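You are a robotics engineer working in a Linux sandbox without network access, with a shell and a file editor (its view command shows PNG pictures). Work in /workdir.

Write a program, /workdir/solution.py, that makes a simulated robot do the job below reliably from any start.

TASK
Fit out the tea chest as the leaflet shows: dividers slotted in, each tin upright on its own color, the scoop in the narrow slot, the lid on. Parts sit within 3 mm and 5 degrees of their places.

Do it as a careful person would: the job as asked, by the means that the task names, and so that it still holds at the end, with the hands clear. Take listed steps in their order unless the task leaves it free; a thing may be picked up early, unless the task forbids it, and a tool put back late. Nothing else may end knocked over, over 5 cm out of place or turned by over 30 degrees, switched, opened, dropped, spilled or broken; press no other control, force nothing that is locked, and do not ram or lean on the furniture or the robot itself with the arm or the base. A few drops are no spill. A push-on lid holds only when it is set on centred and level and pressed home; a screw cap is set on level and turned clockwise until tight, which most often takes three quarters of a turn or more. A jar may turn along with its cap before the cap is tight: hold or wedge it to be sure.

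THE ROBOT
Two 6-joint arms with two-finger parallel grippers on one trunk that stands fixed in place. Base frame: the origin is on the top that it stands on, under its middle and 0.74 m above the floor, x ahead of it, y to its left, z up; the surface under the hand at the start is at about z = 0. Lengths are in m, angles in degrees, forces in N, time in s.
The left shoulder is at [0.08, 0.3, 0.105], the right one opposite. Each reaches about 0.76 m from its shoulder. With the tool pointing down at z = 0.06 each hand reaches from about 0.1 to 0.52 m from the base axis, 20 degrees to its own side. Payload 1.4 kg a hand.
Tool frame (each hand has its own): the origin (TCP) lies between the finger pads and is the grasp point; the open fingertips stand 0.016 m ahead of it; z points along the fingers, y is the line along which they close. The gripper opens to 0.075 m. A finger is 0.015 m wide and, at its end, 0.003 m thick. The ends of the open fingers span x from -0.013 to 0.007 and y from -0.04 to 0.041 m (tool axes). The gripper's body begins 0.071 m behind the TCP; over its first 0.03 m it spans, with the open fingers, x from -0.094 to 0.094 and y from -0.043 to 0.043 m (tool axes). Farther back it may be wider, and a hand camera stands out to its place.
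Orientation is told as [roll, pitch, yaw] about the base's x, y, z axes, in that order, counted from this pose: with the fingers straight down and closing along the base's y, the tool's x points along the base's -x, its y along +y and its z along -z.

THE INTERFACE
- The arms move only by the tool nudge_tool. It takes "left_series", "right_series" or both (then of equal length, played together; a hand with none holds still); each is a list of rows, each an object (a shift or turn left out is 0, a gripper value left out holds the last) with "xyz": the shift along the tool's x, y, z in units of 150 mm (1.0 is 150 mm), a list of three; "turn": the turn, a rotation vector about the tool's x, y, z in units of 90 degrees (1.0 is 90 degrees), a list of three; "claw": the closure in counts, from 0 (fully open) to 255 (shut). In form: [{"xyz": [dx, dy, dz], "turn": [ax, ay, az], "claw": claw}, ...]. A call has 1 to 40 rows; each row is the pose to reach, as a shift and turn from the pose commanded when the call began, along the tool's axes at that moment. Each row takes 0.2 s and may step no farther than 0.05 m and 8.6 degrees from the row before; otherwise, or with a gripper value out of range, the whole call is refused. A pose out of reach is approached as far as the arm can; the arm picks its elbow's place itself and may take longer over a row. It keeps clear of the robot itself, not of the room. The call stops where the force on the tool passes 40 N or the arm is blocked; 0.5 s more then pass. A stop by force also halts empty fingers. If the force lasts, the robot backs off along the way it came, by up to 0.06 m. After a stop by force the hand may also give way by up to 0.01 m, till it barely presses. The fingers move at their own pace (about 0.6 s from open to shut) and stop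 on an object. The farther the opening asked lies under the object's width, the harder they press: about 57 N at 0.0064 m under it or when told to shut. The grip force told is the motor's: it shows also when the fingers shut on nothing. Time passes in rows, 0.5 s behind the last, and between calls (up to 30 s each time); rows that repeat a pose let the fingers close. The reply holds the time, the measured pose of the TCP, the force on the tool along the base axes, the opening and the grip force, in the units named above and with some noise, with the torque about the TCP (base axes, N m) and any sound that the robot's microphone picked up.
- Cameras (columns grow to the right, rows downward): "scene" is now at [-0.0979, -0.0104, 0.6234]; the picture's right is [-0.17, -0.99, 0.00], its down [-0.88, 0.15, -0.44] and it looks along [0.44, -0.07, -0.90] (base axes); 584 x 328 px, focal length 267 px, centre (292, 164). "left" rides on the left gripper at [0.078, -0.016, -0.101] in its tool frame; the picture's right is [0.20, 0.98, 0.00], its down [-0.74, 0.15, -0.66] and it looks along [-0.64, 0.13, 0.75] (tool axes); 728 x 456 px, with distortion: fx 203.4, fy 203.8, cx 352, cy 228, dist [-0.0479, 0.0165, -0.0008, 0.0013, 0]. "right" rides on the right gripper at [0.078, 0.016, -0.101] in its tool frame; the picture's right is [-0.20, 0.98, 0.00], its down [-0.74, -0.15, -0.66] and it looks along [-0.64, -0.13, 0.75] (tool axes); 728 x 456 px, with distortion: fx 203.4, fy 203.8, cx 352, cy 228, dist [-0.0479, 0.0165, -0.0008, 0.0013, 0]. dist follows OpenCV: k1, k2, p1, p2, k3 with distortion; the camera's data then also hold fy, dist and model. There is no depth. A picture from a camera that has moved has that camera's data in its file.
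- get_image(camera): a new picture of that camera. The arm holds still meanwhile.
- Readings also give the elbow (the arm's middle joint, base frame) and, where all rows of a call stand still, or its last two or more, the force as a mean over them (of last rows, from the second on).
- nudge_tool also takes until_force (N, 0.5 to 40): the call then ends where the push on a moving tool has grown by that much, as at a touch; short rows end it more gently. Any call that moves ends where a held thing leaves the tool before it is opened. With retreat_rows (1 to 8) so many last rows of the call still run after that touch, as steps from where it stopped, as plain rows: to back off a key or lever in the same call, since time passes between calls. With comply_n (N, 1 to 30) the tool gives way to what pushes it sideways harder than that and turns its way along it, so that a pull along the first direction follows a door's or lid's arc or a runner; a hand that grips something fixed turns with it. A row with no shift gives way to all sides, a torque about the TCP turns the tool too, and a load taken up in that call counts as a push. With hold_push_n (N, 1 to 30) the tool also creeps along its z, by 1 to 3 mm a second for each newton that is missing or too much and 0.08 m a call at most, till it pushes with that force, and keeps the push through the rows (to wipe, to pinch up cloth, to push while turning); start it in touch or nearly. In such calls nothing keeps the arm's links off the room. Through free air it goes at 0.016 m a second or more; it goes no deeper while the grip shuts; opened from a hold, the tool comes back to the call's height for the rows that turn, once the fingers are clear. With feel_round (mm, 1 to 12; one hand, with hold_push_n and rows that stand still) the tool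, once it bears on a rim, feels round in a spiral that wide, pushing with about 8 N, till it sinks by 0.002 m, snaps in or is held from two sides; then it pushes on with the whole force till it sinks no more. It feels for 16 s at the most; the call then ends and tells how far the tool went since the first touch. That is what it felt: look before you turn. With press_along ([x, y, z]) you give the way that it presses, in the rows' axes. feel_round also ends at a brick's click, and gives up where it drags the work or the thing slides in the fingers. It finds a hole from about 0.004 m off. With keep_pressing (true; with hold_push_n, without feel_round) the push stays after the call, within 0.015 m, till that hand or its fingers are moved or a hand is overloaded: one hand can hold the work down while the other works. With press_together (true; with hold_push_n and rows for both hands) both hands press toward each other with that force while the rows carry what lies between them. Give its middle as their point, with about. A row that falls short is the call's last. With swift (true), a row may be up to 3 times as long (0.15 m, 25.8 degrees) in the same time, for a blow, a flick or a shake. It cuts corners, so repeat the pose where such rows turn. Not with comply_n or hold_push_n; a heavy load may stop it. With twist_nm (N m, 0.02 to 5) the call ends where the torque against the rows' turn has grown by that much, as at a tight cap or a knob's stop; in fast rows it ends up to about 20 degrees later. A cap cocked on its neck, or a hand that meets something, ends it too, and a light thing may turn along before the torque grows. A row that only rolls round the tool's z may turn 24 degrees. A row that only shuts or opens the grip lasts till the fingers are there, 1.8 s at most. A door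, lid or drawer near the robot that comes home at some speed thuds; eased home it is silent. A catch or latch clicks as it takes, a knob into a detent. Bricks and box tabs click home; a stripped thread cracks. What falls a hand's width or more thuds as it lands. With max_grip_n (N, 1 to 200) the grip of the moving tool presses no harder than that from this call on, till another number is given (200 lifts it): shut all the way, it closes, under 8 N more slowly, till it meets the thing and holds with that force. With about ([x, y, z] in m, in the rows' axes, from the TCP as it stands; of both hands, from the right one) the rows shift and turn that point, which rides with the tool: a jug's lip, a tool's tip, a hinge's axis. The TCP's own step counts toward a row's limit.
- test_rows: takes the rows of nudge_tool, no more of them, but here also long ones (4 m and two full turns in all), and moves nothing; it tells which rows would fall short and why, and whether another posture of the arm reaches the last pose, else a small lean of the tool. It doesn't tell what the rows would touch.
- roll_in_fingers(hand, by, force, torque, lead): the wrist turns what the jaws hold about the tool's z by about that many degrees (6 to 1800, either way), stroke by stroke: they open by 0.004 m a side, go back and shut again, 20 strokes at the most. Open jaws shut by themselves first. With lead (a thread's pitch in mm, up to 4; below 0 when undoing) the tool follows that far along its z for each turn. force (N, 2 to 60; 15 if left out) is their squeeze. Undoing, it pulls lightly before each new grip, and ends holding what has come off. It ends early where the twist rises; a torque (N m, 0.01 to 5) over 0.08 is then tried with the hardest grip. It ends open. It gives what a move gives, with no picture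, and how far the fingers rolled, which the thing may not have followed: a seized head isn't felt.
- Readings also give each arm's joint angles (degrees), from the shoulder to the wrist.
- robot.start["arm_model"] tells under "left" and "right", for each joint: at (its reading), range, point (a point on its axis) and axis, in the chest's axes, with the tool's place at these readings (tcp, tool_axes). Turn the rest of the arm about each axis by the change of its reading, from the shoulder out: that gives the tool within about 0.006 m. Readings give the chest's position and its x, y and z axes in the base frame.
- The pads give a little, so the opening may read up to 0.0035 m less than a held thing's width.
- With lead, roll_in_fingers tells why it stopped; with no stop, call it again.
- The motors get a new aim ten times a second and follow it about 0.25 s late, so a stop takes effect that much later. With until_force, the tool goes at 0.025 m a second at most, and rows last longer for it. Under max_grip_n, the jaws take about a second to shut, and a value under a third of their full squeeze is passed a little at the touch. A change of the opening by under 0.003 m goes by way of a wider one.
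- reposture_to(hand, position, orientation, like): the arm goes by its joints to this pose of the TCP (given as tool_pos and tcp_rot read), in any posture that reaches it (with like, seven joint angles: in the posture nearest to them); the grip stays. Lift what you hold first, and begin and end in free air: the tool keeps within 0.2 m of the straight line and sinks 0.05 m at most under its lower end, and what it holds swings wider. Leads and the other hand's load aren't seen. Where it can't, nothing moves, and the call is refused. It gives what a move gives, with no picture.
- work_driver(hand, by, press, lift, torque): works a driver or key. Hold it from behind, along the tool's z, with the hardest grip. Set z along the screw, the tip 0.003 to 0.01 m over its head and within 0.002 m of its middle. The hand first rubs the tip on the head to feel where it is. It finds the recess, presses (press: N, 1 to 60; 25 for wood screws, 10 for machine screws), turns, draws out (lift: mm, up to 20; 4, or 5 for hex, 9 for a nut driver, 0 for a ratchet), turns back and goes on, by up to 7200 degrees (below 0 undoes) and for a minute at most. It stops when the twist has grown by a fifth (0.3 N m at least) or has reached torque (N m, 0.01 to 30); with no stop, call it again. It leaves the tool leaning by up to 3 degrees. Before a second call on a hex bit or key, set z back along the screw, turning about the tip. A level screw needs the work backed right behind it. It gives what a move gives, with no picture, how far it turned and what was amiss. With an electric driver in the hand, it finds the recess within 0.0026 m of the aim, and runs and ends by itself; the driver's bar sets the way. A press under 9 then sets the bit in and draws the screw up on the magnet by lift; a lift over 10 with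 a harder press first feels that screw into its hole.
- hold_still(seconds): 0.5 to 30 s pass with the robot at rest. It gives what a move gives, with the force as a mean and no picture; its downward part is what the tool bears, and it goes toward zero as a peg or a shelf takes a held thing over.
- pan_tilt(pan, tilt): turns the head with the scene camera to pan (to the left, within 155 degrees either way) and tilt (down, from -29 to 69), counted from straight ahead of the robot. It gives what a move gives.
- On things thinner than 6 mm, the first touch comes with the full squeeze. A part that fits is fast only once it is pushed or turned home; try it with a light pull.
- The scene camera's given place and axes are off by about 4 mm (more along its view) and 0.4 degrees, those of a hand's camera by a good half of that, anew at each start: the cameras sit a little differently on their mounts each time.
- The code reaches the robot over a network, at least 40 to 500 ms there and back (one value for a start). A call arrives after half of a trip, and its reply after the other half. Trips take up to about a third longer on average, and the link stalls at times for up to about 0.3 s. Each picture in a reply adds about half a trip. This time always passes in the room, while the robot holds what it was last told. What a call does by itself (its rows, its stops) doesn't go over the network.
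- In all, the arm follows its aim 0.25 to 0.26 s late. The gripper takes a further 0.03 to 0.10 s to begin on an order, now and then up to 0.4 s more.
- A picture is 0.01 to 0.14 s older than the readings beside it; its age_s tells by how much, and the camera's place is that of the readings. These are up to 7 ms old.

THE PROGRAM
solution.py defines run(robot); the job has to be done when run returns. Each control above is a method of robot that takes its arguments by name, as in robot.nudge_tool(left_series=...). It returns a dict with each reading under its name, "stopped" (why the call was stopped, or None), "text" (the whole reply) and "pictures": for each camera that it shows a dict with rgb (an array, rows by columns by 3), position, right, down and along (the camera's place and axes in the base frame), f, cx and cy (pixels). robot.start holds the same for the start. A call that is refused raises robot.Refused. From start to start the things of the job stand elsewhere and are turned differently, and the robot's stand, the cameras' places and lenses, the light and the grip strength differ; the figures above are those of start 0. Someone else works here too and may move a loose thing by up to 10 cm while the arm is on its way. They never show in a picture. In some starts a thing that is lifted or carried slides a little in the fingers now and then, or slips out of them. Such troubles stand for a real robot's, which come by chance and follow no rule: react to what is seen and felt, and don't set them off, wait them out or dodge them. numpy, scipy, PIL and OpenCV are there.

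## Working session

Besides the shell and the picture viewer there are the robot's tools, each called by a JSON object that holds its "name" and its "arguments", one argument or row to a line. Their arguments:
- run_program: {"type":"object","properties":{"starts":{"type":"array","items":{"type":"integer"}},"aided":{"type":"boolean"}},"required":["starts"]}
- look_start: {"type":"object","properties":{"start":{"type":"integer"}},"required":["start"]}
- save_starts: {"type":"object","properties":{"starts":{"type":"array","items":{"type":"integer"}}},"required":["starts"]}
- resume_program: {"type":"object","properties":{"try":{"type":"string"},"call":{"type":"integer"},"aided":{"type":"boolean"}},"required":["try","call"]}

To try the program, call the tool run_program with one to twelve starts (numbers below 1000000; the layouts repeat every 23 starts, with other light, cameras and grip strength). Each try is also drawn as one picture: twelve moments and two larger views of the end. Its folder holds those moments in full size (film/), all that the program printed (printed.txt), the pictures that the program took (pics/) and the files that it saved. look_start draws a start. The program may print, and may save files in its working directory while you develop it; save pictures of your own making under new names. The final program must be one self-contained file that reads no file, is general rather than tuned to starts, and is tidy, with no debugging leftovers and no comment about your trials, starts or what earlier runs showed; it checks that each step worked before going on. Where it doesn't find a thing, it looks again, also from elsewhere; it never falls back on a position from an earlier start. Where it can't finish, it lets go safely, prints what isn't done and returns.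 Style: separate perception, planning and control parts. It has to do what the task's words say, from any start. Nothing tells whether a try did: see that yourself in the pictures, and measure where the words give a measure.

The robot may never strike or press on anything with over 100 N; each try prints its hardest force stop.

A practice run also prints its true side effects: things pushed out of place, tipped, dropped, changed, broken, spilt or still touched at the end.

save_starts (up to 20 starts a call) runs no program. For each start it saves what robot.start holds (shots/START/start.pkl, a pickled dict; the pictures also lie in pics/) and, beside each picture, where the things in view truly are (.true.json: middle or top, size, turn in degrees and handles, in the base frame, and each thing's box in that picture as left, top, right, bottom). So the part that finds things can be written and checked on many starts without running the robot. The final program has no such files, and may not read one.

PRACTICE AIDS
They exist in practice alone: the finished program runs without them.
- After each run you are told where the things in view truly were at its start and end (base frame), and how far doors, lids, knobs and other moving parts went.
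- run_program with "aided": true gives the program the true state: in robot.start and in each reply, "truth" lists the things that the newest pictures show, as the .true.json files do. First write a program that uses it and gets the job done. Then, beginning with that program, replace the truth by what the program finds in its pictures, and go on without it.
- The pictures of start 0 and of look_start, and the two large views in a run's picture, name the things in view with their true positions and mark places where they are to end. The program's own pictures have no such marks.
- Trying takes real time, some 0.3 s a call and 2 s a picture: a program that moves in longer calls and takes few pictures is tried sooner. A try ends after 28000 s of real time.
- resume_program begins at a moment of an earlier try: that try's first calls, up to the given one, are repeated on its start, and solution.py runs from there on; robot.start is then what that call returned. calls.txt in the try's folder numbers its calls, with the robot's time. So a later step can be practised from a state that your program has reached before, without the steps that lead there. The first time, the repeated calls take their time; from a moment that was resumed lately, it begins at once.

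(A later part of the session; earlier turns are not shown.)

```bash
cd /workdir; cat src/4_control.py
```

```text
# ======================================================================================
# Control
# ======================================================================================


class Setback(Exception):
    """A step didn't go as it should."""


class Lost(Setback):
    """A thing isn't where it was thought to be."""

    def __init__(self, thing, trouble="isn't where it was"):
        super().__init__(f"the {thing.name} {trouble}")
        self.thing = thing


class BadGrip(Setback):
    """The part in the hand had better be taken anew."""


class Arm:
    """Moves one arm.  Its aim runs ahead of its readings by a lag, which friction causes."""

    FRICTION = np.radians([0.1, 0.25, 0.2, 0.33, 0.42, 0.46])
    SLACK = np.radians([0.9, 1.2, 1.0, 1.6, 1.6, 2.2])
    STIFFNESS = np.array([80, 80, 80, 12, 10, 10])
    OPEN = 0.075

    def __init__(self, robot, side):
        self.robot, self.side, self.name = robot, side, "left" if side > 0 else "right"
        self.calibration = Calibration(side)
        self.nominal, self.linkage = self.calibration.nominal, self.calibration.linkage
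        self.lag, self.heading = np.zeros(6), np.ones(6)
        self.part = self.held = None      # what it holds, and that part's pose in the tool frame
        self.survey = None      # readings, and the chest's pose in the tool frame at them
        self.note(robot.start)
        self.aim, self.aim_known = self.reading, False

    @property
    def joints(self):
        return self.calibration.joints(self.reading)

    @property
    def intended(self):
        """The pose that the present aim stands for."""
        return self.linkage.tool(self.calibration.joints(self.aim - self.lag))

    @property
    def tool(self):
        return self.linkage.tool(self.joints)

    @property
    def surveyed_chest(self):
        """Near the posture of the survey, this is exact with respect to the hand."""
        reading, in_tool = self.survey
        return self.linkage.tool(self.calibration.joints(reading)) @ in_tool

    @property
    def load(self):
        """Points on what it holds, in the tool frame."""
        return None if self.part is None else self.part.outline(self.held)

    @property
    def is_empty(self):
        return self.part is None or self.width < self.part.width - 0.004

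    def note(self, reply):
        rotation = Rotation.from_euler("xyz", reply[self.name + "_tcp_rot"], degrees=True).as_matrix()
        self.reading = self.nominal.posture(pose(rotation @ TOOL_DOWN, reply[self.name + "_tool_pos"]))
        self.width = reply[self.name + "_width"]

    def regain_aim(self):
        """Steps count from the arm's aim.  At first and after a stop, that is set in absolute terms."""
        if self.aim_known:
            return
        joints = self.nominal.raised(self.reading, 0.01)
        tool = self.nominal.tool(joints)
        angles = Rotation.from_matrix(tool[:3, :3] @ TOOL_DOWN).as_euler("xyz", degrees=True)
        try:
            self.note(self.robot.reposture_to(hand=self.name, position=tool[:3, 3].tolist(),
                                              orientation=angles.tolist()))
            self.aim = joints
        except self.robot.Refused:
            self.aim = self.reading
        self.aim_known, self.lag = True, self.heading * self.FRICTION

    def send(self, aims, opening=None, **options):
        """Runs through aims for the joints, one a row."""
        if self.nominal.leeway(np.array(aims)).min() < -4 * DEG:
            self.linkage.barred.append(self.joints)
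            raise BadGrip(f"a place is out of the {self.name} arm's reach")
        for first in range(0, len(aims), 40):
            chunk = np.clip(aims[first:first + 40], self.nominal.limits[0] + DEG, self.nominal.limits[1] - DEG)
            print("   CLIPPED", np.degrees(np.abs(chunk - aims[first:first + 40]).max(0)).round(1)) if np.abs(chunk - aims[first:first + 40]).max() > 0.5 * DEG else None  #DBG
            steps = inverse(self.nominal.tool(self.aim)) @ self.nominal.tools(chunk)
            rows = [{"xyz": (step[:3, 3] / 0.15).tolist(), "turn": (turn_of(step) / (90 * DEG)).tolist()}
                    for step in steps]
            if opening is not None:
                rows[0]["claw"] = int(np.clip(round(255 * (1 - opening / self.OPEN)), 0, 255))
            try:
                reply = self.robot.nudge_tool(**{self.name + "_series": rows}, **options)
            except self.robot.Refused as refusal:
                raise Setback(f"a move of the {self.name} arm was refused: {refusal}") from refusal
            self.note(reply)
            self.aim = chunk[-1]
            if reply["stopped"] or "out of reach" in reply["text"]:
                self.aim, self.aim_known, self.lag = self.reading, False, np.zeros(6)
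                if not reply["stopped"]:
                    self.linkage.barred.append(self.joints)
                if "until_force" not in options or not reply["stopped"]:
                    raise Setback(f"the {self.name} arm was stopped: {reply['stopped'] or 'out of reach'}")
                print("   touch:", reply["stopped"])  #DBG
                break
        if self.part is not None and self.is_empty:
            raise Setback(f"the {self.part.name} slipped out")

    def aim_for(self, joints):
        return self.calibration.reading(joints) + self.lag

    def set_fingers(self, opening):
        self.send([self.aim] * 2, opening)

    def let_go(self, opening, rise):
        self.part = None
        self.set_fingers(opening)
        self.glide(shifted(self.tool, rise * Z))

    def head(self, heading):
        """Shifts the lag of the joints that turn back, to help them over their friction."""
        self.lag = self.lag + (heading - self.heading) * self.FRICTION
        self.heading = heading

    def follow(self, path, opening):
        """Goes along postures in free air, and closes in on the last."""
        self.lag = self.heading * self.FRICTION
        self.close_in(self.linkage.tool(path[-1]), path[1:-1], opening, 0.75)

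    def close_in(self, goal, lead=(), opening=None, learning=0.4):
        """Comes down to a pose with each joint from the same side as before, so that friction
        and play leave the same error each time, and that error is allowed for."""
        self.regain_aim()
        joints = self.linkage.posture(goal)
        rise = self.linkage.raised(joints, 0.008) - joints
        self.head(np.where([0, 1, 1, 1, 0, 0] * rise > 0, -1, 1))
        aim, back = self.aim_for(joints), -self.heading * np.maximum(np.abs(rise), self.SLACK)
        rows = paced(self.linkage, [self.aim, *[self.aim_for(row) + back for row in lead], aim + back],
                     0.03 if self.part else 0.042)[1:]
        self.send([*rows, *[aim + share * back for share in (1, 0.5, 0.2, 0, 0, 0)]], opening)
        self.lag = self.lag + learning * (self.aim - self.reading - self.lag)

    def glide(self, *goals, stride=0.008, **options):
        """Goes straight from pose to pose."""
        aims = []
        for start, goal in zip((self.intended, *goals), goals):
            line = np.array([blend(start, goal, share) for share in np.linspace(0, 1, 9)])
            joints = paced(self.linkage, self.linkage.postures(line), stride)
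            for before, after in zip(joints, joints[1:]):
                self.head(np.where(np.abs(after - before) > 0.04 * DEG, np.sign(after - before), self.heading))
                aims.append(self.aim_for(after))
        self.send(aims + aims[-1:], **options)

    def weave(self, goals, pushes, point):
        """Runs through poses that go to and fro, which frees the joints of their lag.  At each, a
        point of the tool also pushes with a force on whatever holds it back."""
        self.lag, self.heading = np.zeros(6), np.zeros(6)
        aims = []
        for joints, push in zip(self.linkage.postures(np.array(goals)), pushes):
            places = spread_over(self.linkage.tools(joints + 1e-4 * np.eye(7, 6)), point[None])[:, 0]
            aims.append(self.aim_for(joints) + (places[:6] - places[6]) @ push / 1e-4 / self.STIFFNESS)
        self.send(aims)

    def rise(self, height):
        """Goes straight up, as far as the wrist lets it."""
        self.glide(self.linkage.tool(self.linkage.raised(self.joints, height)))


class Fitting:
    """Steers the part in a hand into its seat, by that hand's camera.  Heights count from the seat."""

    ATTEMPTS, HOVER = 5, 0.0012
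    FIRST_STEP, SLACK = 0.008, 0.004      # how far it goes in at first, and by how much it may seem to fall short

    def __init__(self, arm, eyes, chest, seat):
        self.arm, self.eyes, self.chest, self.seat, self.part = arm, eyes, chest, seat, arm.part
        self.seen = chest.pose
        outline = self.part.outline(upright())
        self.foot = outline[outline[:, 2] < 0.001]

    def check_grip(self):
        view = self.eyes.hand_view(self.arm)
        if not self.eyes.locate_held(self.arm, view):
            raise BadGrip(f"the {self.part.name} can't be seen in the fingers")
        return view

    def look(self):
        self.seen = self.eyes.locate(self.arm, self.check_grip(), self.chest)

    def glance(self):
        """Looks while the part is in the chest.  What is hidden then is taken to be as it was."""
        view = self.eyes.hand_view(self.arm)
        self.eyes.locate_held(self.arm, view)
        try:
            self.seen = self.eyes.locate(self.arm, view, self.chest, NEARBY)
        except Lost:
            self.seen = self.chest.pose
            print("   blind")  #DBG

    def report(self, tag, height):  #DBG
        e = inverse(self.seen @ shifted(self.seat, height * Z)) @ self.arm.tool @ self.arm.held  #DBG
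        print("  ", tag, (e[:3, 3] * 1000).round(2), np.degrees(turn_of(e)).round(2), "top", round((self.errors()[:, 2].max() - height) * 1000, 1), "chest", (self.chest.pose[:2, 3] * 1000).round(1), round(yaw_of(self.chest.pose) / DEG, 1))  #DBG

    def goal(self, height):
        return self.seen @ shifted(self.seat, height * Z) @ inverse(self.arm.held)

    def offset(self):
        """The part's pose, counted from its seat."""
        return inverse(self.seen @ self.seat) @ self.arm.tool @ self.arm.held

    def errors(self):
        """How far the points of the part's foot are from their places, along the part's axes."""
        return carry(self.offset(), self.foot) - self.foot

    def has_sunk(self, height):
        self.glance()
        self.report("sink %.0f" % (height * 1000), height)  #DBG
        return self.errors()[:, 2].max() < height + self.SLACK

    def line_up(self, goal):
        """Comes to a pose over the mouth; goal gives that pose by what was seen last."""
        for _ in range(5):
            self.arm.close_in(goal())
            self.look()
            self.report("line", self.part.depth + 0.006)  #DBG
            if stray(carry(self.arm.held, self.foot), self.arm.tool, goal()) < self.part.play:
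                break

    def enter(self, attempt):
        self.line_up(lambda: self.goal(self.part.depth + 0.006))
        return self.sink(self.part.depth - self.FIRST_STEP, 0.002)

    def sink(self, height, stride=0.004):
        self.arm.glide(self.goal(height), stride=stride, until_force=20)
        return self.has_sunk(height)

    def go_down(self):
        """Lowers the part to just above the floor, and shifts it to the middle of its seat.  It is let
        go there, as a last move down would take it off the middle again."""
        if not self.sink(self.HOVER):
            return False
        for _ in range(8):
            error = self.offset()[:3, 3] - self.HOVER * Z
            if np.linalg.norm(error[:2]) < 0.0012 and error[2] < 0.0012:
                break
            self.arm.glide(shifted(self.arm.intended, -0.7 * (self.seen @ self.seat)[:3, :3] @ error), stride=0.002)
            self.glance()
            self.report("centre", self.HOVER)  #DBG
        return True

    def lift_out(self):
        """Levels the part where it is, so that it can't jam, and draws it out."""
        self.arm.glide(self.goal(self.errors()[:, 2].max()), self.goal(self.part.depth + 0.016), stride=0.004)
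        self.look()

    def insert(self):
        self.arm.close_in(self.goal(self.part.depth + 0.022))
        self.look()
        for attempt in range(self.ATTEMPTS):
            if self.enter(attempt) and self.go_down():
                return
            self.lift_out()
        raise BadGrip(f"the {self.part.name} doesn't go in")


class ScoopFitting(Fitting):
    """In the shade of the slot, the scoop's handle tells little of its slant."""

    FIRST_STEP, SLACK = 0.018, 0.011


class DividerFitting(Fitting):
    """The joints stick and slip by more than the play of a groove, so the grooves have to guide.
    The near end dips into the chest and feels along the wall for its groove.  While it stays
    pressed in there, the far end comes down and wags till it drops into its own."""

    ATTEMPTS = 9
    DIP, LIFT, BACK, PUSH = 0.0075, 0.013, 0.007, 1.35
    WAGS = [(0.003, -0.0055, 0.009), (0.002, -0.0075, 0.009), (0.003, -0.006, 0.012)]      # from, to, how wide

    way = upright()      # turns the near end of the divider to its x axis

    def slanted(self, near, far, along, across=0.0, wag=0.0):
        """The tool's pose with the divider's ends at two heights over the rim."""
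        half = self.part.half_length
        slant = turn(wag / (2 * half) * Z) @ turn(np.arcsin((far - near) / (2 * half)) * Y)
        return (self.seen @ self.seat @ self.way @ pose(slant, [half + along, across, self.part.depth + near])
                @ upright(-half) @ self.way @ inverse(self.arm.held))

    def poised(self):
        return self.slanted(0.006, 0.024, -self.BACK)

    def choose_ends(self, attempt):
        """The wrist yields best at the camera's side, so that end is mostly left to be the far one."""
        yaws = (np.pi, 0) if (self.arm.held[0, 0] > 0) == (attempt % 3 < 2) else (0, np.pi)
        for yaw in yaws:
            self.way = upright(yaw=yaw)
            if self.arm.linkage.leeway(self.arm.linkage.posture(self.poised())) > 2 * DEG:
                print("   END", "REV" if (self.arm.held @ self.way)[0, 0] < 0 else "cam", round(self.arm.linkage.leeway(self.arm.linkage.posture(self.poised())) / DEG), "pitch", round(np.arcsin(self.arm.held[0, 2]) / DEG, 1))  #DBG
                return
        raise BadGrip(f"the {self.part.name} can't be slanted over the chest")

    def feel(self, stages, cycles):
        """Weaves through stages: a share of the time, the first three arguments of slanted, the
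        amplitudes of the other two, and the push toward the near end.  Tells how far both ends
        then are from their places at the rim."""
        shares = np.linspace(0, 1, 41)[1:]
        steps = np.column_stack([np.interp(shares, np.array(stages)[:, 0], column)
                                 for column in np.array(stages).T[1:]])
        steps[:, 3:5] *= np.sin(2 * np.pi * cycles * shares)[:, None]
        ends = np.outer([1, -1], self.part.half_length * X)
        self.arm.weave([self.slanted(*step[:5]) for step in steps],
                       steps[:, 5:] * (self.seen @ self.seat @ self.way)[:3, 0],
                       carry(self.arm.held @ self.way, ends[0]))
        self.glance()
        print("   ends", *((carry(self.way @ self.offset() @ self.way, ends) - ends - self.part.depth * Z) * 1000).round(1), "roll", round(turn_of(self.offset())[0] / DEG, 1), "chest", (self.chest.pose[:2, 3] * 1000).round(1))  #DBG
        return carry(self.way @ self.offset() @ self.way, ends) - ends - self.part.depth * Z

    @staticmethod
    def is_in(end):
        return end[2] < (-0.002 if abs(end[1]) < 0.0016 else -0.0035)

    def enter(self, attempt):
        dip, lift, back, push = -self.DIP, self.LIFT, -self.BACK, self.PUSH
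        sweep = min(0.008 + 0.001 * attempt, 0.012)
        self.choose_ends(attempt)
        self.line_up(self.poised)
        near, far = self.feel([(0.0, 0.006, 0.024, back, 0, 0, 0), (0.15, dip, lift, back, 0, 0, 0),
                               (0.33, dip, lift, 0, 0.004, 0, 0.4 * push), (0.8, dip, lift, 0, sweep, 0, push),
                               (0.95, dip, lift, 0, 0, 0, push)], 4 * (-1) ** attempt)
        if abs(near[1]) > 0.002 or near[0] > 0.003 or near[2] > -0.003:
            return False
        dip, sag = dip + 0.7 * (dip - near[2]), 0.7 * (lift - far[2])
        for high, low, wag in self.WAGS:
            near, far = self.feel([(0.0, dip, far[2] + sag, 0, 0, 0, push), (0.1, dip, high + sag, 0, 0, wag, push),
                                   (0.85, dip, low + sag, 0, 0, wag, push), (1.0, dip, low + sag, 0, 0, 0, push)],
                                  3 * (-1) ** attempt)
            if abs(near[1]) > 0.002 or self.is_in(far):
                break
        return self.is_in(near) and self.is_in(far)

    def go_down(self):
        if not (self.sink(0.012) and self.sink(0.002)):
            return False
        self.arm.glide(shifted(self.arm.intended, -(self.offset()[2, 3] + 0.001) * Z), stride=0.002)
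        return True


class LidFitting(Fitting):
    """The lid hides the chest from the hand's camera, so it is set on by touch: one corner dips
    outside the chest's lip and is drawn against it, and then the lid is laid flat."""

    POISED = (0.02, 0.006, 4)      # height, shift toward that corner, and tilt in degrees
    STAGES = [(0.0095, 0.006, 4), (0.0095, -0.0055, 4.5), (0.002, -0.0055, 0), (-0.003, -0.002, 0)]

    def look(self):
        self.check_grip()
        self.seen = self.arm.surveyed_chest

    def dipped(self, corner, height, outward, tilt):
        dip = pose(turn(tilt * DEG * np.cross(Z, corner)), self.seat[:3, 3] + height * Z + outward * corner)
        return self.seen @ dip @ pose(self.seat[:3, :3]) @ inverse(self.arm.held)

    def choose_corner(self):
        """Of the corners that the arm can dip with ease, each is tried in turn."""
        linkage, ways = self.arm.linkage, [turn(yaw * DEG * Z) @ X for yaw in (45, 225, 135, 315)]
        leeways = [linkage.leeway(linkage.posture(self.dipped(way, *self.POISED))) for way in ways]
        easy = [way for way, leeway in zip(ways, leeways) if leeway >= min(10 * DEG, max(leeways))]
        print("   corners", np.degrees(leeways).round())  #DBG
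        return easy[self.part.tries % len(easy)]

    def insert(self):
        self.arm.close_in(self.goal(self.part.depth + 0.012))
        self.look()
        corner = self.choose_corner()
        for _ in range(2):
            self.arm.close_in(self.dipped(corner, *self.POISED))
        self.look()
        self.report("hover", 0.02)  #DBG
        if self.offset()[2, 3] > self.POISED[0] + 0.006:
            raise BadGrip("the lid doesn't go over the tins")
        for stage in self.STAGES:
            self.arm.glide(self.dipped(corner, *stage), stride=0.002)
            self.report("stage", 0)  #DBG
```

```bash
cd /workdir; cat src/3_planning.py
```

```text
# ======================================================================================
# Planning
# ======================================================================================

CLEAR_HEIGHT = 0.077      # over all loose things, wherever they stand
RELEASE = 0.004       # the fingers open by this much to let go in the chest
AWKWARD = 2.0      # the cost of a move from which a better one is sought
# Of ways round obstacles: how much higher, arched by how many degrees, and how much farther out.
DETOURS = [(0, 0, 0), (0.025, 0, 0), (0.05, 0, 0), (0.05, 8, 0), (0.08, 0, 0), (0.08, 10, 0), (0.12, 10, 0),
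           (0.12, 22, 0), (0.16, 30, 0), (0.005, 0, 0.035), (0.035, 0, 0.04), (0.01, 0, 0.07), (0.05, 0, 0.09)]

Leg = namedtuple("Leg", "side start end")
Grasp = namedtuple("Grasp", "cost tool")


class Linkage:
    """Kinematics of the left (side 1) or right (side -1) arm.  Its joints are the swing, the
    shoulder, the elbow, and the wrist's pitch, yaw and roll; arrays hold one posture a row."""

    UPPER, FORE, CRANK, LINK = 0.264, 0.25224, 13.76 * DEG, 0.074
    TIP = np.array([0.044, 0, 0.1664])

    def __init__(self, side):
        self.side = side
        self.base = np.array([0.06, 0.3 * side, 0.105])
        self.limits = np.radians([[-135, -80, 28, -88, -88, -118], [135, 110, 165, 88, 88, 118]])
        self.parked = self.aloft(128 * DEG * side)
        self.barred = []      # postures beyond which the robot wouldn't go

    @staticmethod
    def aloft(swing):
        """A posture in which the arm can swing over everything on the table."""
        return np.r_[swing, np.radians([24, 54, 72, 0, 0])]

    def skeleton(self, joints):
        """The places of shoulder, elbow, wrist and the hand's root."""
        swing, shoulder, elbow, pitch = joints.T[:4, :, None]
        out = np.cos(swing) * X + np.sin(swing) * Y
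        places = [self.base + 0.02 * out]
        for length, angle in ((self.UPPER, shoulder), (self.FORE, shoulder + elbow - self.CRANK),
                              (self.LINK, shoulder + elbow + pitch)):
            places.append(places[-1] + length * (np.sin(angle) * out + np.cos(angle) * Z))
        return places

    def tools(self, joints):
        wrist = np.column_stack([joints[:, 1:4].sum(1), joints[:, 4:]])
        rotation = (Rotation.from_euler("z", joints[:, :1]) * Rotation.from_euler("YXZ", wrist)).as_matrix()
        tools = np.tile(np.eye(4), (len(joints), 1, 1))
        tools[:, :3, :3] = rotation
        tools[:, :3, 3] = self.skeleton(joints)[3] + rotation @ self.TIP
        return tools

    def postures(self, tools):
        root = tools[:, :3, 3] - tools[:, :3, :3] @ self.TIP - self.base
        swing = np.arctan2(root[:, 1], root[:, 0])
        wrist = turn(-swing[:, None] * Z) @ tools[:, :3, :3]
        slope = np.arctan2(wrist[:, 0, 2], wrist[:, 2, 2]) % (2 * np.pi)
        out = np.hypot(root[:, 0], root[:, 1]) - 0.02 - self.LINK * np.sin(slope)
        up = root[:, 2] - self.LINK * np.cos(slope)
        bend = np.arccos(np.clip((out ** 2 + up ** 2 - self.UPPER ** 2 - self.FORE ** 2)
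                                 / (2 * self.UPPER * self.FORE), -1, 1))
        shoulder = np.arctan2(out, up) - np.arctan2(self.FORE * np.sin(bend),
                                                    self.UPPER + self.FORE * np.cos(bend))
        elbow = bend + self.CRANK
        return np.column_stack([swing, shoulder, elbow, slope - shoulder - elbow,
                                -np.arcsin(np.clip(wrist[:, 1, 2], -1, 1)),
                                np.arctan2(wrist[:, 1, 0], wrist[:, 1, 1])])

    def tool(self, joints):
        return self.tools(joints[None])[0]

    def posture(self, tool):
        return self.postures(tool[None])[0]

    def bodies(self, joints, opening):
        """The corner points of convex bodies that enclose the arm."""
        places = [self.base - 0.06 * Z] + [place[0] for place in self.skeleton(joints[None])]
        ball = np.vstack([circle(0.044, 0, 8), circle(0.03, 0.034, 6), circle(0.03, -0.034, 6)])
        hand = finger_pieces(opening) + [corners(solid) for solid in (HAND_BODY, HAND_MOTOR, HAND_CAMERA)]
        return ([np.vstack([a + ball, b + ball]) for a, b in zip(places, places[1:])]
                + [carry(self.tool(joints), points) for points in hand])

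    def leeway(self, joints):
        """How far the joints stay from the ends of their ranges."""
        return np.minimum(joints - self.limits[0], self.limits[1] - joints).min(-1)

    def raised(self, joints, height, outward=0.0):
        """The posture with the tool that much higher and farther out, pitched outward if it has to be."""
        axis = np.sin(joints[0]) * X - np.cos(joints[0]) * Y
        tools = np.tile(shifted(self.tool(joints), height * Z + outward * np.cross(Z, axis)), (20, 1, 1))
        tools[:, :3, :3] = turn(np.arange(20)[:, None] * 3 * DEG * axis) @ tools[:, :3, :3]
        options = self.postures(tools)
        fine = self.leeway(options) > min(5 * DEG, self.leeway(joints) - DEG)
        return options[fine.argmax()] if fine.any() else joints - [0, height / 0.5, 0, 0, 0, 0]


def distance_to(obstacles, points):
    """How far points are from the nearest block (up to 0.1).  An obstacle is a pose with blocks."""
    flat = points.reshape(-1, 3)
    result = np.full(len(flat), 0.1)
    for frame, blocks in obstacles:
        local = carry(inverse(frame), flat)
        near = np.flatnonzero(((local > (blocks[:, :3] - blocks[:, 3:6]).min(0) - 0.07)
                               & (local < (blocks[:, :3] + blocks[:, 3:6]).max(0) + 0.07)).all(1))
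        excess = np.abs(local[near, None] - blocks[:, :3]) - blocks[:, 3:6]
        flank = excess[..., :2] + blocks[:, 6:]
        flank = np.linalg.norm(np.maximum(flank, 0), axis=-1) + np.minimum(flank.max(-1), 0) - blocks[:, 6]
        gap = np.hypot(np.maximum(flank, 0), np.maximum(excess[..., 2], 0))
        gap += np.minimum(np.maximum(flank, excess[..., 2]), 0)
        result[near] = np.minimum(result[near], gap.min(1))
    return result.reshape(points.shape[:-1])


def spread_over(tools, points):
    """Points of the tool frame at each of several tool poses."""
    return points @ tools[:, :3, :3].transpose(0, 2, 1) + tools[:, None, :3, 3]


def distance_to_line(start, end, points):
    """For each row, how near its points come to the line between its two ends."""
    way, points = (end - start)[:, None], points - start[:, None]
    shares = np.clip((points * way).sum(2) / (way * way).sum(2), 0, 1)
    return np.linalg.norm(points - shares[..., None] * way, axis=2).min(1)


def clearances(linkage, joints, opening, obstacles, load=None):
    """For each posture, the free room round the fingers and round the rest of the arm.  A load
    (points in the tool frame) counts with the fingers."""
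    tools, obstacles = linkage.tools(joints), obstacles + TRUNK
    shoulder, elbow, wrist, root = linkage.skeleton(joints)
    fingers, body = spread_over(tools, finger_points(opening)), spread_over(tools, HAND_POINTS)
    forearm = np.stack([*np.linspace(elbow, wrist, 9), root], 1)
    rooms = [distance_to(obstacles, body).min(1), body[..., 2].min(1) - 0.02, 0.03 + 20 * fingers[..., 2].min(1),
             distance_to(obstacles, forearm).min(1) - ARM_RADIUS,
             distance_to_line(shoulder, elbow, body) - ARM_RADIUS,
             3 * (distance_to_line(shoulder, elbow, fingers) - KEEP_OFF),
             3 * distance_to(KEEP_OUT, np.hstack([fingers, body])).min(1)]
    if load is not None:
        fingers = np.hstack([fingers, spread_over(tools, load)])
    return distance_to(obstacles, fingers).min(1), np.min(rooms, 0)


def grasp_options(linkage, frame, turns, grips, openings, rise, obstacles, graze=Part.graze):
    """For each grip with its opening, the cheapest way to hold a part at a pose and to come and go from above.
    The part looks the same after each of the turns.  A way that can't be taken costs infinity."""
    tools = np.array([frame @ upright(yaw=yaw) for yaw in turns])[:, None] @ grips
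    low = tools.reshape(-1, 4, 4)
    high = low.copy()
    high[:, 2, 3] += rise
    joints = linkage.postures(np.vstack([low, high])).reshape(2, -1, 6)
    leeway = linkage.leeway(joints).min(0)
    cost = np.full(len(low), np.inf)
    fine = np.flatnonzero(leeway > 2.5 * DEG)
    if len(fine):
        openings = np.tile(np.tile(openings, len(turns))[fine], 2)
        fingers, body = (room.reshape(2, -1).min(0) for room in
                         clearances(linkage, joints[:, fine].reshape(-1, 6), openings, obstacles))
        cost[fine] = np.where((fingers < -graze) | (body < 0.003), np.inf,
                              4 * ramp(leeway[fine], 11 * DEG, 2.5 * DEG) ** 2
                              + 6 * ramp(fingers, 0.008, 0) ** 2 + 20 * ramp(fingers, -0.0015, -0.005)
                              + 5 * ramp(body, 0.03, 0) ** 2
                              + 0.1 * joints[0, fine, 5] ** 2 + 0.5 * joints[0, fine, 4] ** 2
                              + ramp(joints[0, fine, 2], 60 * DEG, 30 * DEG))
    for posture in linkage.barred:
        cost += 4 * ramp(np.abs(joints - posture).max(2).min(0), 14 * DEG, 4 * DEG)
    cost = cost.reshape(len(turns), len(grips))
    return [Grasp(cost[best, i], tools[best, i]) for i, best in enumerate(cost.argmin(0))]


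def thinned(items, count):
    return items[::max(1, len(items) // count)]


class Planner:
    """Chooses arms, grips and paths among the things of a workplace."""

    def __init__(self, workplace, linkages, is_bare):
        self.workplace, self.linkages, self.is_bare = workplace, linkages, is_bare

    def is_hemmed_in(self, part):
        return part in self.workplace.chest.contents and isinstance(part, (Tin, Scoop))

    def opening(self, part, grip):
        """How wide the fingers come to a part where it now stands."""
        return part.width_at(grip) + (RELEASE if self.is_hemmed_in(part) else part.margin)

    def table_options(self, side, part, frame, grips, turns=None):
        """The ways to take a part from, or set it down at, a place."""
        openings = [self.opening(part, grip) for grip in grips]
        return grasp_options(self.linkages[side], frame, turns or part.turns, grips, openings, part.rise,
                             self.workplace.obstacles(part), part.graze)

    def seat_options(self, side, part, grips):
        """The ways to set a part into its place in the chest.  A hand that leans far has a poor view,
        and a divider needs leeway to be slanted."""
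        linkage, rise = self.linkages[side], part.depth + 0.012
        options = grasp_options(linkage, self.workplace.chest.pose @ part.seat, part.turns, grips,
                                [part.width + RELEASE] * len(grips), rise, self.workplace.obstacles(part))
        costs, tools = map(np.array, zip(*options))
        costs += 6 * ramp(-np.arcsin(tools[:, 2, 0]), 16 * DEG, 36 * DEG)
        if isinstance(part, Divider):
            slanted = upright(z=rise) @ tools @ pose(turn(0.01 / part.half_length * Y))
            costs += 2.5 * ramp(linkage.leeway(linkage.postures(slanted)), 16 * DEG, 0)
        return [Grasp(*option) for option in zip(costs, tools)]

    def righting_options(self, side, fallen, grips):
        """The ways to stand a fallen tin up on the table."""
        options = [self.table_options(side, fallen.tin, spot, inverse(LYING) @ grips)
                   for spot in thinned(self.free_spots(fallen.tin), 15)]
        return [min(column, key=lambda option: option.cost) for column in zip(*options)]

    def free_spots(self, part, left_end=0.2):
        """Places where a part can be set down, the roomiest first."""
        obstacles, spots = self.workplace.obstacles(part) + TRUNK, []
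        for x, y, _ in grid(np.arange(0.12, 0.47, 0.04), np.arange(-0.42, left_end, 0.04), [0]):
            for yaw in [0] if isinstance(part, Tin) else np.radians(range(0, 360 // len(part.turns), 30)):
                outline = part.outline(upright(x, y, 0, yaw))
                room = distance_to(obstacles, outline).min()
                if room > 0.02 and self.is_bare(outline * [1, 1, 0]):
                    spots.append((min(room, 0.05) - 0.03 * np.hypot(x - 0.28, y), upright(x, y, 0, yaw)))
        return [spot for _, spot in sorted(spots, key=lambda entry: -entry[0])]

    @staticmethod
    def best_leg(costs, starts, ends):
        """The least cost of a move between two sets of options, with its arm and both tool poses."""
        cost, side, i = min((starts[side][i].cost + ends[side][i].cost + costs[i], side, i)
                            for side in starts for i in range(len(costs)))
        return cost, side, starts[side][i].tool, ends[side][i].tool

    def next_leg(self, part, holder=None, held=None):
        """The next move of a part, which the arm on one side may already hold: to the chest (its
        end is then None), or first to a tool pose over the table, to be taken anew from there."""
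        finish = self.righting_options if isinstance(part, FallenTin) else self.seat_options
        if holder is None:
            grips, costs = part.grips, part.grip_costs
            starts = {side: self.table_options(side, part, part.pose, grips) for side in self.linkages}
        else:
            grips, costs, starts = inverse(held)[None], [0], {holder: [Grasp(0, None)]}
        ends = {side: finish(side, part, part.grips) for side in self.linkages}
        least, side, start, _ = self.best_leg(costs, starts,
                                              ends if holder is None else {holder: finish(holder, part, grips)})
        leg = Leg(side, start, None)
        floor = min(option.cost for options in ends.values() for option in options) + part.relay_cost
        if least > floor + (AWKWARD if holder is None else 2 * AWKWARD):
            for spot in thinned(self.free_spots(part), 60):
                first, side, start, end = self.best_leg(costs, starts, {
                    side: self.table_options(side, part, spot, grips) for side in starts})
                if first + floor < least:
                    here = {side: self.table_options(side, part, spot, part.grips) for side in self.linkages}
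                    cost = first + self.best_leg(part.grip_costs, here, ends)[0] + part.relay_cost
                    if cost < least:
                        least, leg = cost, Leg(side, start, end)
                    if least < floor + AWKWARD:
                        break
        print("  plan", part.name, leg.side, "relay" if leg.end is not None else "", round(least, 2))  #DBG
        if not np.isfinite(least):
            if holder is not None:
                raise BadGrip(f"the {part.name} can't be brought to its place in this grip")
            raise Lost(part if np.isfinite(floor) else self.workplace.chest, "is out of reach")
        return leg

    def lookout(self, part):
        """An arm and a tool pose from which to look down on a part; others after each look in vain."""
        grips = np.array([upright(x, 0, 0.1) @ pose(turn(tilt * DEG * Y) @ FINGERS_DOWN)
                          for x, tilt in ((-0.025, 0), (-0.025, 20), (0.05, 30))])
        options = []
        for side, linkage in self.linkages.items():
            for yaw in Tin.turns[::3]:
                grasps = grasp_options(linkage, stood_up(part.pose, 0), [yaw], grips, [Arm.OPEN] * len(grips), 0.05,
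                                       self.workplace.obstacles(part))
                cost, tool = min(((cost + 2 * i, tool) for i, (cost, tool) in enumerate(grasps)), key=first_item)
                if np.isfinite(cost):
                    options.append((cost, side, tool))
        if not options:
            raise Lost(part, "is out of reach")
        _, side, tool = sorted(options, key=first_item)[len(part.refuted) % len(options)]
        return side, shifted(tool, 0.05 * Z)

    def resting_place(self, side, part, held):
        """A tool pose at which a held part can be left on the table."""
        spots = self.free_spots(part, max(0.2, self.workplace.left_end - 0.05))
        best = min((self.table_options(side, part, spot, inverse(held)[None])[0] for spot in spots),
                   key=lambda option: option.cost, default=Grasp(np.inf, None))
        if not np.isfinite(best.cost):
            raise Setback(f"there is no room to set the {part.name} down")
        return best.tool

    def is_clear(self, side, joints, opening, load=None, skip=None):
        linkage = self.linkages[side]
        room = clearances(linkage, joints[None], opening, self.workplace.obstacles(skip), load)
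        return linkage.leeway(joints) > 2 * DEG and np.min(room) > 0.012

    @staticmethod
    def detours(linkage, start, goal):
        """Chains of postures from start to goal, each with its cost: ever higher, more arched or farther
        from the arm's foot, with the swing keeping pace with the other joints, leading them or trailing them."""
        for height, arch, outward in DETOURS:
            a, b = (linkage.raised(end, height, outward * (end[1] < 0)) if height else end for end in (start, goal))
            for swings in ((0.25, 0.75), (0.9, 1.0), (0.0, 0.1))[:3 if height > 0.03 else 1]:
                between = a + np.column_stack([swings, np.outer([0.25, 0.75], np.ones(5))]) * (b - a)
                between[:, 1] -= arch * DEG
                yield 0.01 * (height + outward) + 0.0001 * arch, [start, a, *between, b, goal]

    def path(self, side, start, goal, opening, load, skip):
        """Postures that lead from start to goal, no higher than it takes to stay clear."""
        linkage, obstacles = self.linkages[side], self.workplace.obstacles(skip)
        if linkage.leeway(goal) < -2 * DEG:
            raise Setback("a place is out of the arm's reach")
        low = np.vstack([finger_points(opening)[:16], HAND_POINTS, np.zeros((0, 3)) if load is None else load])
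        options = []
        tried = []  #DBG
        for cost, chain in self.detours(linkage, start, goal):
            joints = paced(linkage, chain, 0.012)
            tools = linkage.tools(joints)
            room = np.minimum(*clearances(linkage, joints, opening, obstacles, load))
            heights = spread_over(tools, low)[..., 2].min(1)
            wanted_room, wanted_height = 0.022, CLEAR_HEIGHT
            for end in (0, -1):
                way = tools[:, :3, 3] - tools[end, :3, 3]
                wanted_room = np.minimum(wanted_room, room[end] - 0.002 + 0.3 * np.linalg.norm(way, axis=1))
                wanted_height = np.minimum(wanted_height, heights[end] - 0.008 + 2 * np.hypot(*way.T[:2]))
            lack = max(0, (wanted_room - room).max(), 0.2 * (wanted_height - heights).max())
            lack += linkage.leeway(joints).min() < 0 or joints[:, 1].min() < min(-35 * DEG, start[1], goal[1])
            options.append((lack + cost, joints))
            tried.append(round(lack * 1000))  #DBG
            if not lack:
                break
        print("  path merit", tried, np.degrees(start).round(), np.degrees(goal).round()) if lack else None  #DBG
        return min(options, key=first_item)[1]


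def paced(linkage, postures, stride):
    """Postures along a chain of postures, a stride apart or less, that start and end gently."""
    postures = np.asarray(postures)
    marks = np.linspace(0, len(postures) - 1, max(80, 4 * len(postures)))
    dense = np.column_stack([np.interp(marks, np.arange(len(postures)), joint) for joint in postures.T])
    travel = np.linalg.norm(np.diff(linkage.tools(dense)[:, :3, 3], axis=0), axis=1) / stride
    change = np.diff(dense, axis=0)
    turning = np.abs(np.column_stack([change[:, 0], change[:, 1:4].sum(1), change[:, 4:]])).sum(1) / (8 * DEG)
    effort = np.r_[0, np.cumsum(np.max([travel, turning, np.abs(change).max(1) / (8 * DEG)], 0) + 1e-9)]
    steps = np.r_[0, 0.5, np.ones(max(0, int(np.ceil(effort[-1] - 1)))), 0.5]
    shares = np.cumsum(steps) / steps.sum()
    return np.column_stack([np.interp(shares * effort[-1], effort, joint) for joint in dense.T])
```

```bash
cd /workdir/dev; cat t97.py; ls ../runs | tail -30; python3 t97.py 054 2>&1 | head -80
```

```text
from lib import *
import re,glob,os
rows=[]
for d in sorted(glob.glob('/workdir/runs/'+sys.argv[1]+'*')):
    run=os.path.basename(d); N=names(run)
    for seg in open(d+'/trace.txt').read().split('== MODE ')[1:]:
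        if 'SETBACK' in seg or 'PLACED' not in seg: print(run,'setback',re.findall('SETBACK.*',seg)); continue
        ls=seg.split('\n'); vec=lambda s: np.array(re.search(r'\[([^\]]*)\]',s)[1].split(),float)
        b=[l for l in ls if re.match(r'\s+(centre|sink \d )',l)]; a=[l for l in ls if 'PLACED' in l][0]
        n=int(re.findall(r'\[(\d+)\] [\w ]+ within',seg)[-1]); eyes,side,p=pickle.load(open(f'{d}/ov/{N[N.index(n)-1]:03d}.pkl','rb')); R=eyes.arms[side].held
        s=np.sign([R[0,0],R[1,1],1]); rows.append([int(seg[0]),*(vec(b[-1])*s),*(vec(a)*s),len(b)])
A=np.array(rows)
for m in np.unique(A[:,0]):
    B=A[A[:,0]==m]; d=B[:,4:6]-B[:,1:3]
    print(int(m),len(B),'before',B[:,1:4].mean(0),B[:,1:4].std(0),'shift',d.mean(0),d.std(0),'final rms',np.sqrt((B[:,4:6]**2).mean(0)),'max',np.hypot(*B[:,4:6].T).max().round(1),'looks',B[:,7].mean().round(1))
052_start300
052_start301
052_start302
052_start303
052_start304
052_start305
052_start306
052_start307
052_start308
052_start309
052_start310
052_start311
053_start312
053_start313
053_start314
053_start315
053_start316
053_start317
053_start318
053_start319
053_start320
053_start321
053_start322
053_start331
054_start304
054_start312
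054_start315
054_start317
054_start320
054_start322
054_start304 setback ['SETBACK the fingers missed the scoop']
054_start304 setback ['SETBACK the fingers missed the scoop']
054_start304 setback ['SETBACK the fingers missed the scoop']
054_start304 setback ['SETBACK the fingers missed the scoop', 'SETBACK the fingers missed the scoop', 'SETBACK the fingers missed the scoop', 'SETBACK the fingers missed the scoop', 'SETBACK the fingers missed the scoop', 'SETBACK the fingers missed the scoop', "SETBACK the scoop isn't where it was", "SETBACK a place is out of the arm's reach", "SETBACK a place is out of the arm's reach", "SETBACK a place is out of the arm's reach", "SETBACK a place is out of the arm's reach", "SETBACK a place is out of the arm's reach", "SETBACK a place is out of the arm's reach", "SETBACK a place is out of the arm's reach", "SETBACK',e); job.recover(True); job.fit_in(part)"]
054_start312 setback ['SETBACK the right arm was stopped: stopped in row 1 (right hand): the force on the tool passed its limit at 40 N (the readings are from after the stop); the commanded pose is now the measured one', 'SETBACK the scoop is out of reach', 'SETBACK the scoop is out of reach', 'SETBACK the scoop is out of reach', 'SETBACK the scoop is out of reach', "SETBACK the scoop isn't where it was", 'SETBACK the scoop is out of reach', 'SETBACK the scoop is out of reach', "SETBACK the scoop isn't where it was", 'SETBACK the scoop is out of reach', "SETBACK',e); job.recover(True); job.fit_in(part)"]
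054_start315 setback ['SETBACK the fingers missed the scoop', 'SETBACK the scoop is out of reach', 'SETBACK the scoop is out of reach', 'SETBACK the scoop is out of reach', "SETBACK the scoop isn't where it was", "SETBACK the scoop isn't where it was", 'SETBACK the scoop is out of reach', "SETBACK the scoop isn't where it was", 'SETBACK the scoop is out of reach', 'SETBACK the scoop is out of reach', "SETBACK the scoop isn't where it was", 'SETBACK the scoop is out of reach', "SETBACK',e); job.recover(True); job.fit_in(part)"]
054_start317 setback ['SETBACK the fingers missed the scoop', "SETBACK the scoop isn't where it was", "SETBACK the scoop isn't where it was", "SETBACK the scoop isn't where it was", "SETBACK the scoop isn't where it was", 'SETBACK the scoop is out of reach', 'SETBACK the scoop is out of reach', "SETBACK the scoop isn't where it was", 'SETBACK the scoop is out of reach', "SETBACK the scoop isn't where it was", "SETBACK the scoop isn't where it was", "SETBACK',e); job.recover(True); job.fit_in(part)"]
054_start320 setback ['SETBACK the left arm was stopped: stopped in row 1 (left hand): the force on the tool passed its limit at 40 N (the readings are from after the stop); the commanded pose is now the measured one']
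054_start320 setback ['SETBACK the fingers missed the scoop', 'SETBACK the scoop is out of reach', 'SETBACK the scoop is out of reach', 'SETBACK the scoop is out of reach', "SETBACK the scoop isn't where it was", "SETBACK the scoop isn't where it was", 'SETBACK the scoop is out of reach', 'SETBACK the scoop is out of reach', "SETBACK the scoop isn't where it was", 'SETBACK the scoop is out of reach', "SETBACK the scoop isn't where it was", 'SETBACK the scoop is out of reach', "SETBACK',e); job.recover(True); job.fit_in(part)"]
054_start322 setback ['SETBACK the fingers missed the scoop', 'SETBACK the scoop is out of reach', 'SETBACK the scoop is out of reach', 'SETBACK the scoop is out of reach', 'SETBACK the scoop is out of reach', 'SETBACK the scoop is out of reach', 'SETBACK the scoop is out of reach', "SETBACK the scoop isn't where it was", 'SETBACK the scoop is out of reach', "SETBACK',e); job.recover(True); job.fit_in(part)"]
0 2 before [ 0.015  0.04  -0.075] [0.545 0.08  0.355] shift [-0.085 -0.38 ] [0.115 1.46 ] final rms [0.664 1.421] max 1.9 looks 1.0
1 2 before [ 0.06   1.075 -0.06 ] [0.06  0.085 0.64 ] shift [ 0.02  -1.475] [0.17  1.425] final rms [0.244 1.398] max 1.7 looks 1.5
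2 1 before [ 2.01 -0.31 -0.82] [0. 0. 0.] shift [-0.89  1.18] [0. 0.] final rms [1.12 0.87] max 1.4 looks 9.0
3 1 before [0.35 0.82 0.13] [0. 0. 0.] shift [-0.3  -0.07] [0. 0.] final rms [0.05 0.75] max 0.8 looks 2.0
```

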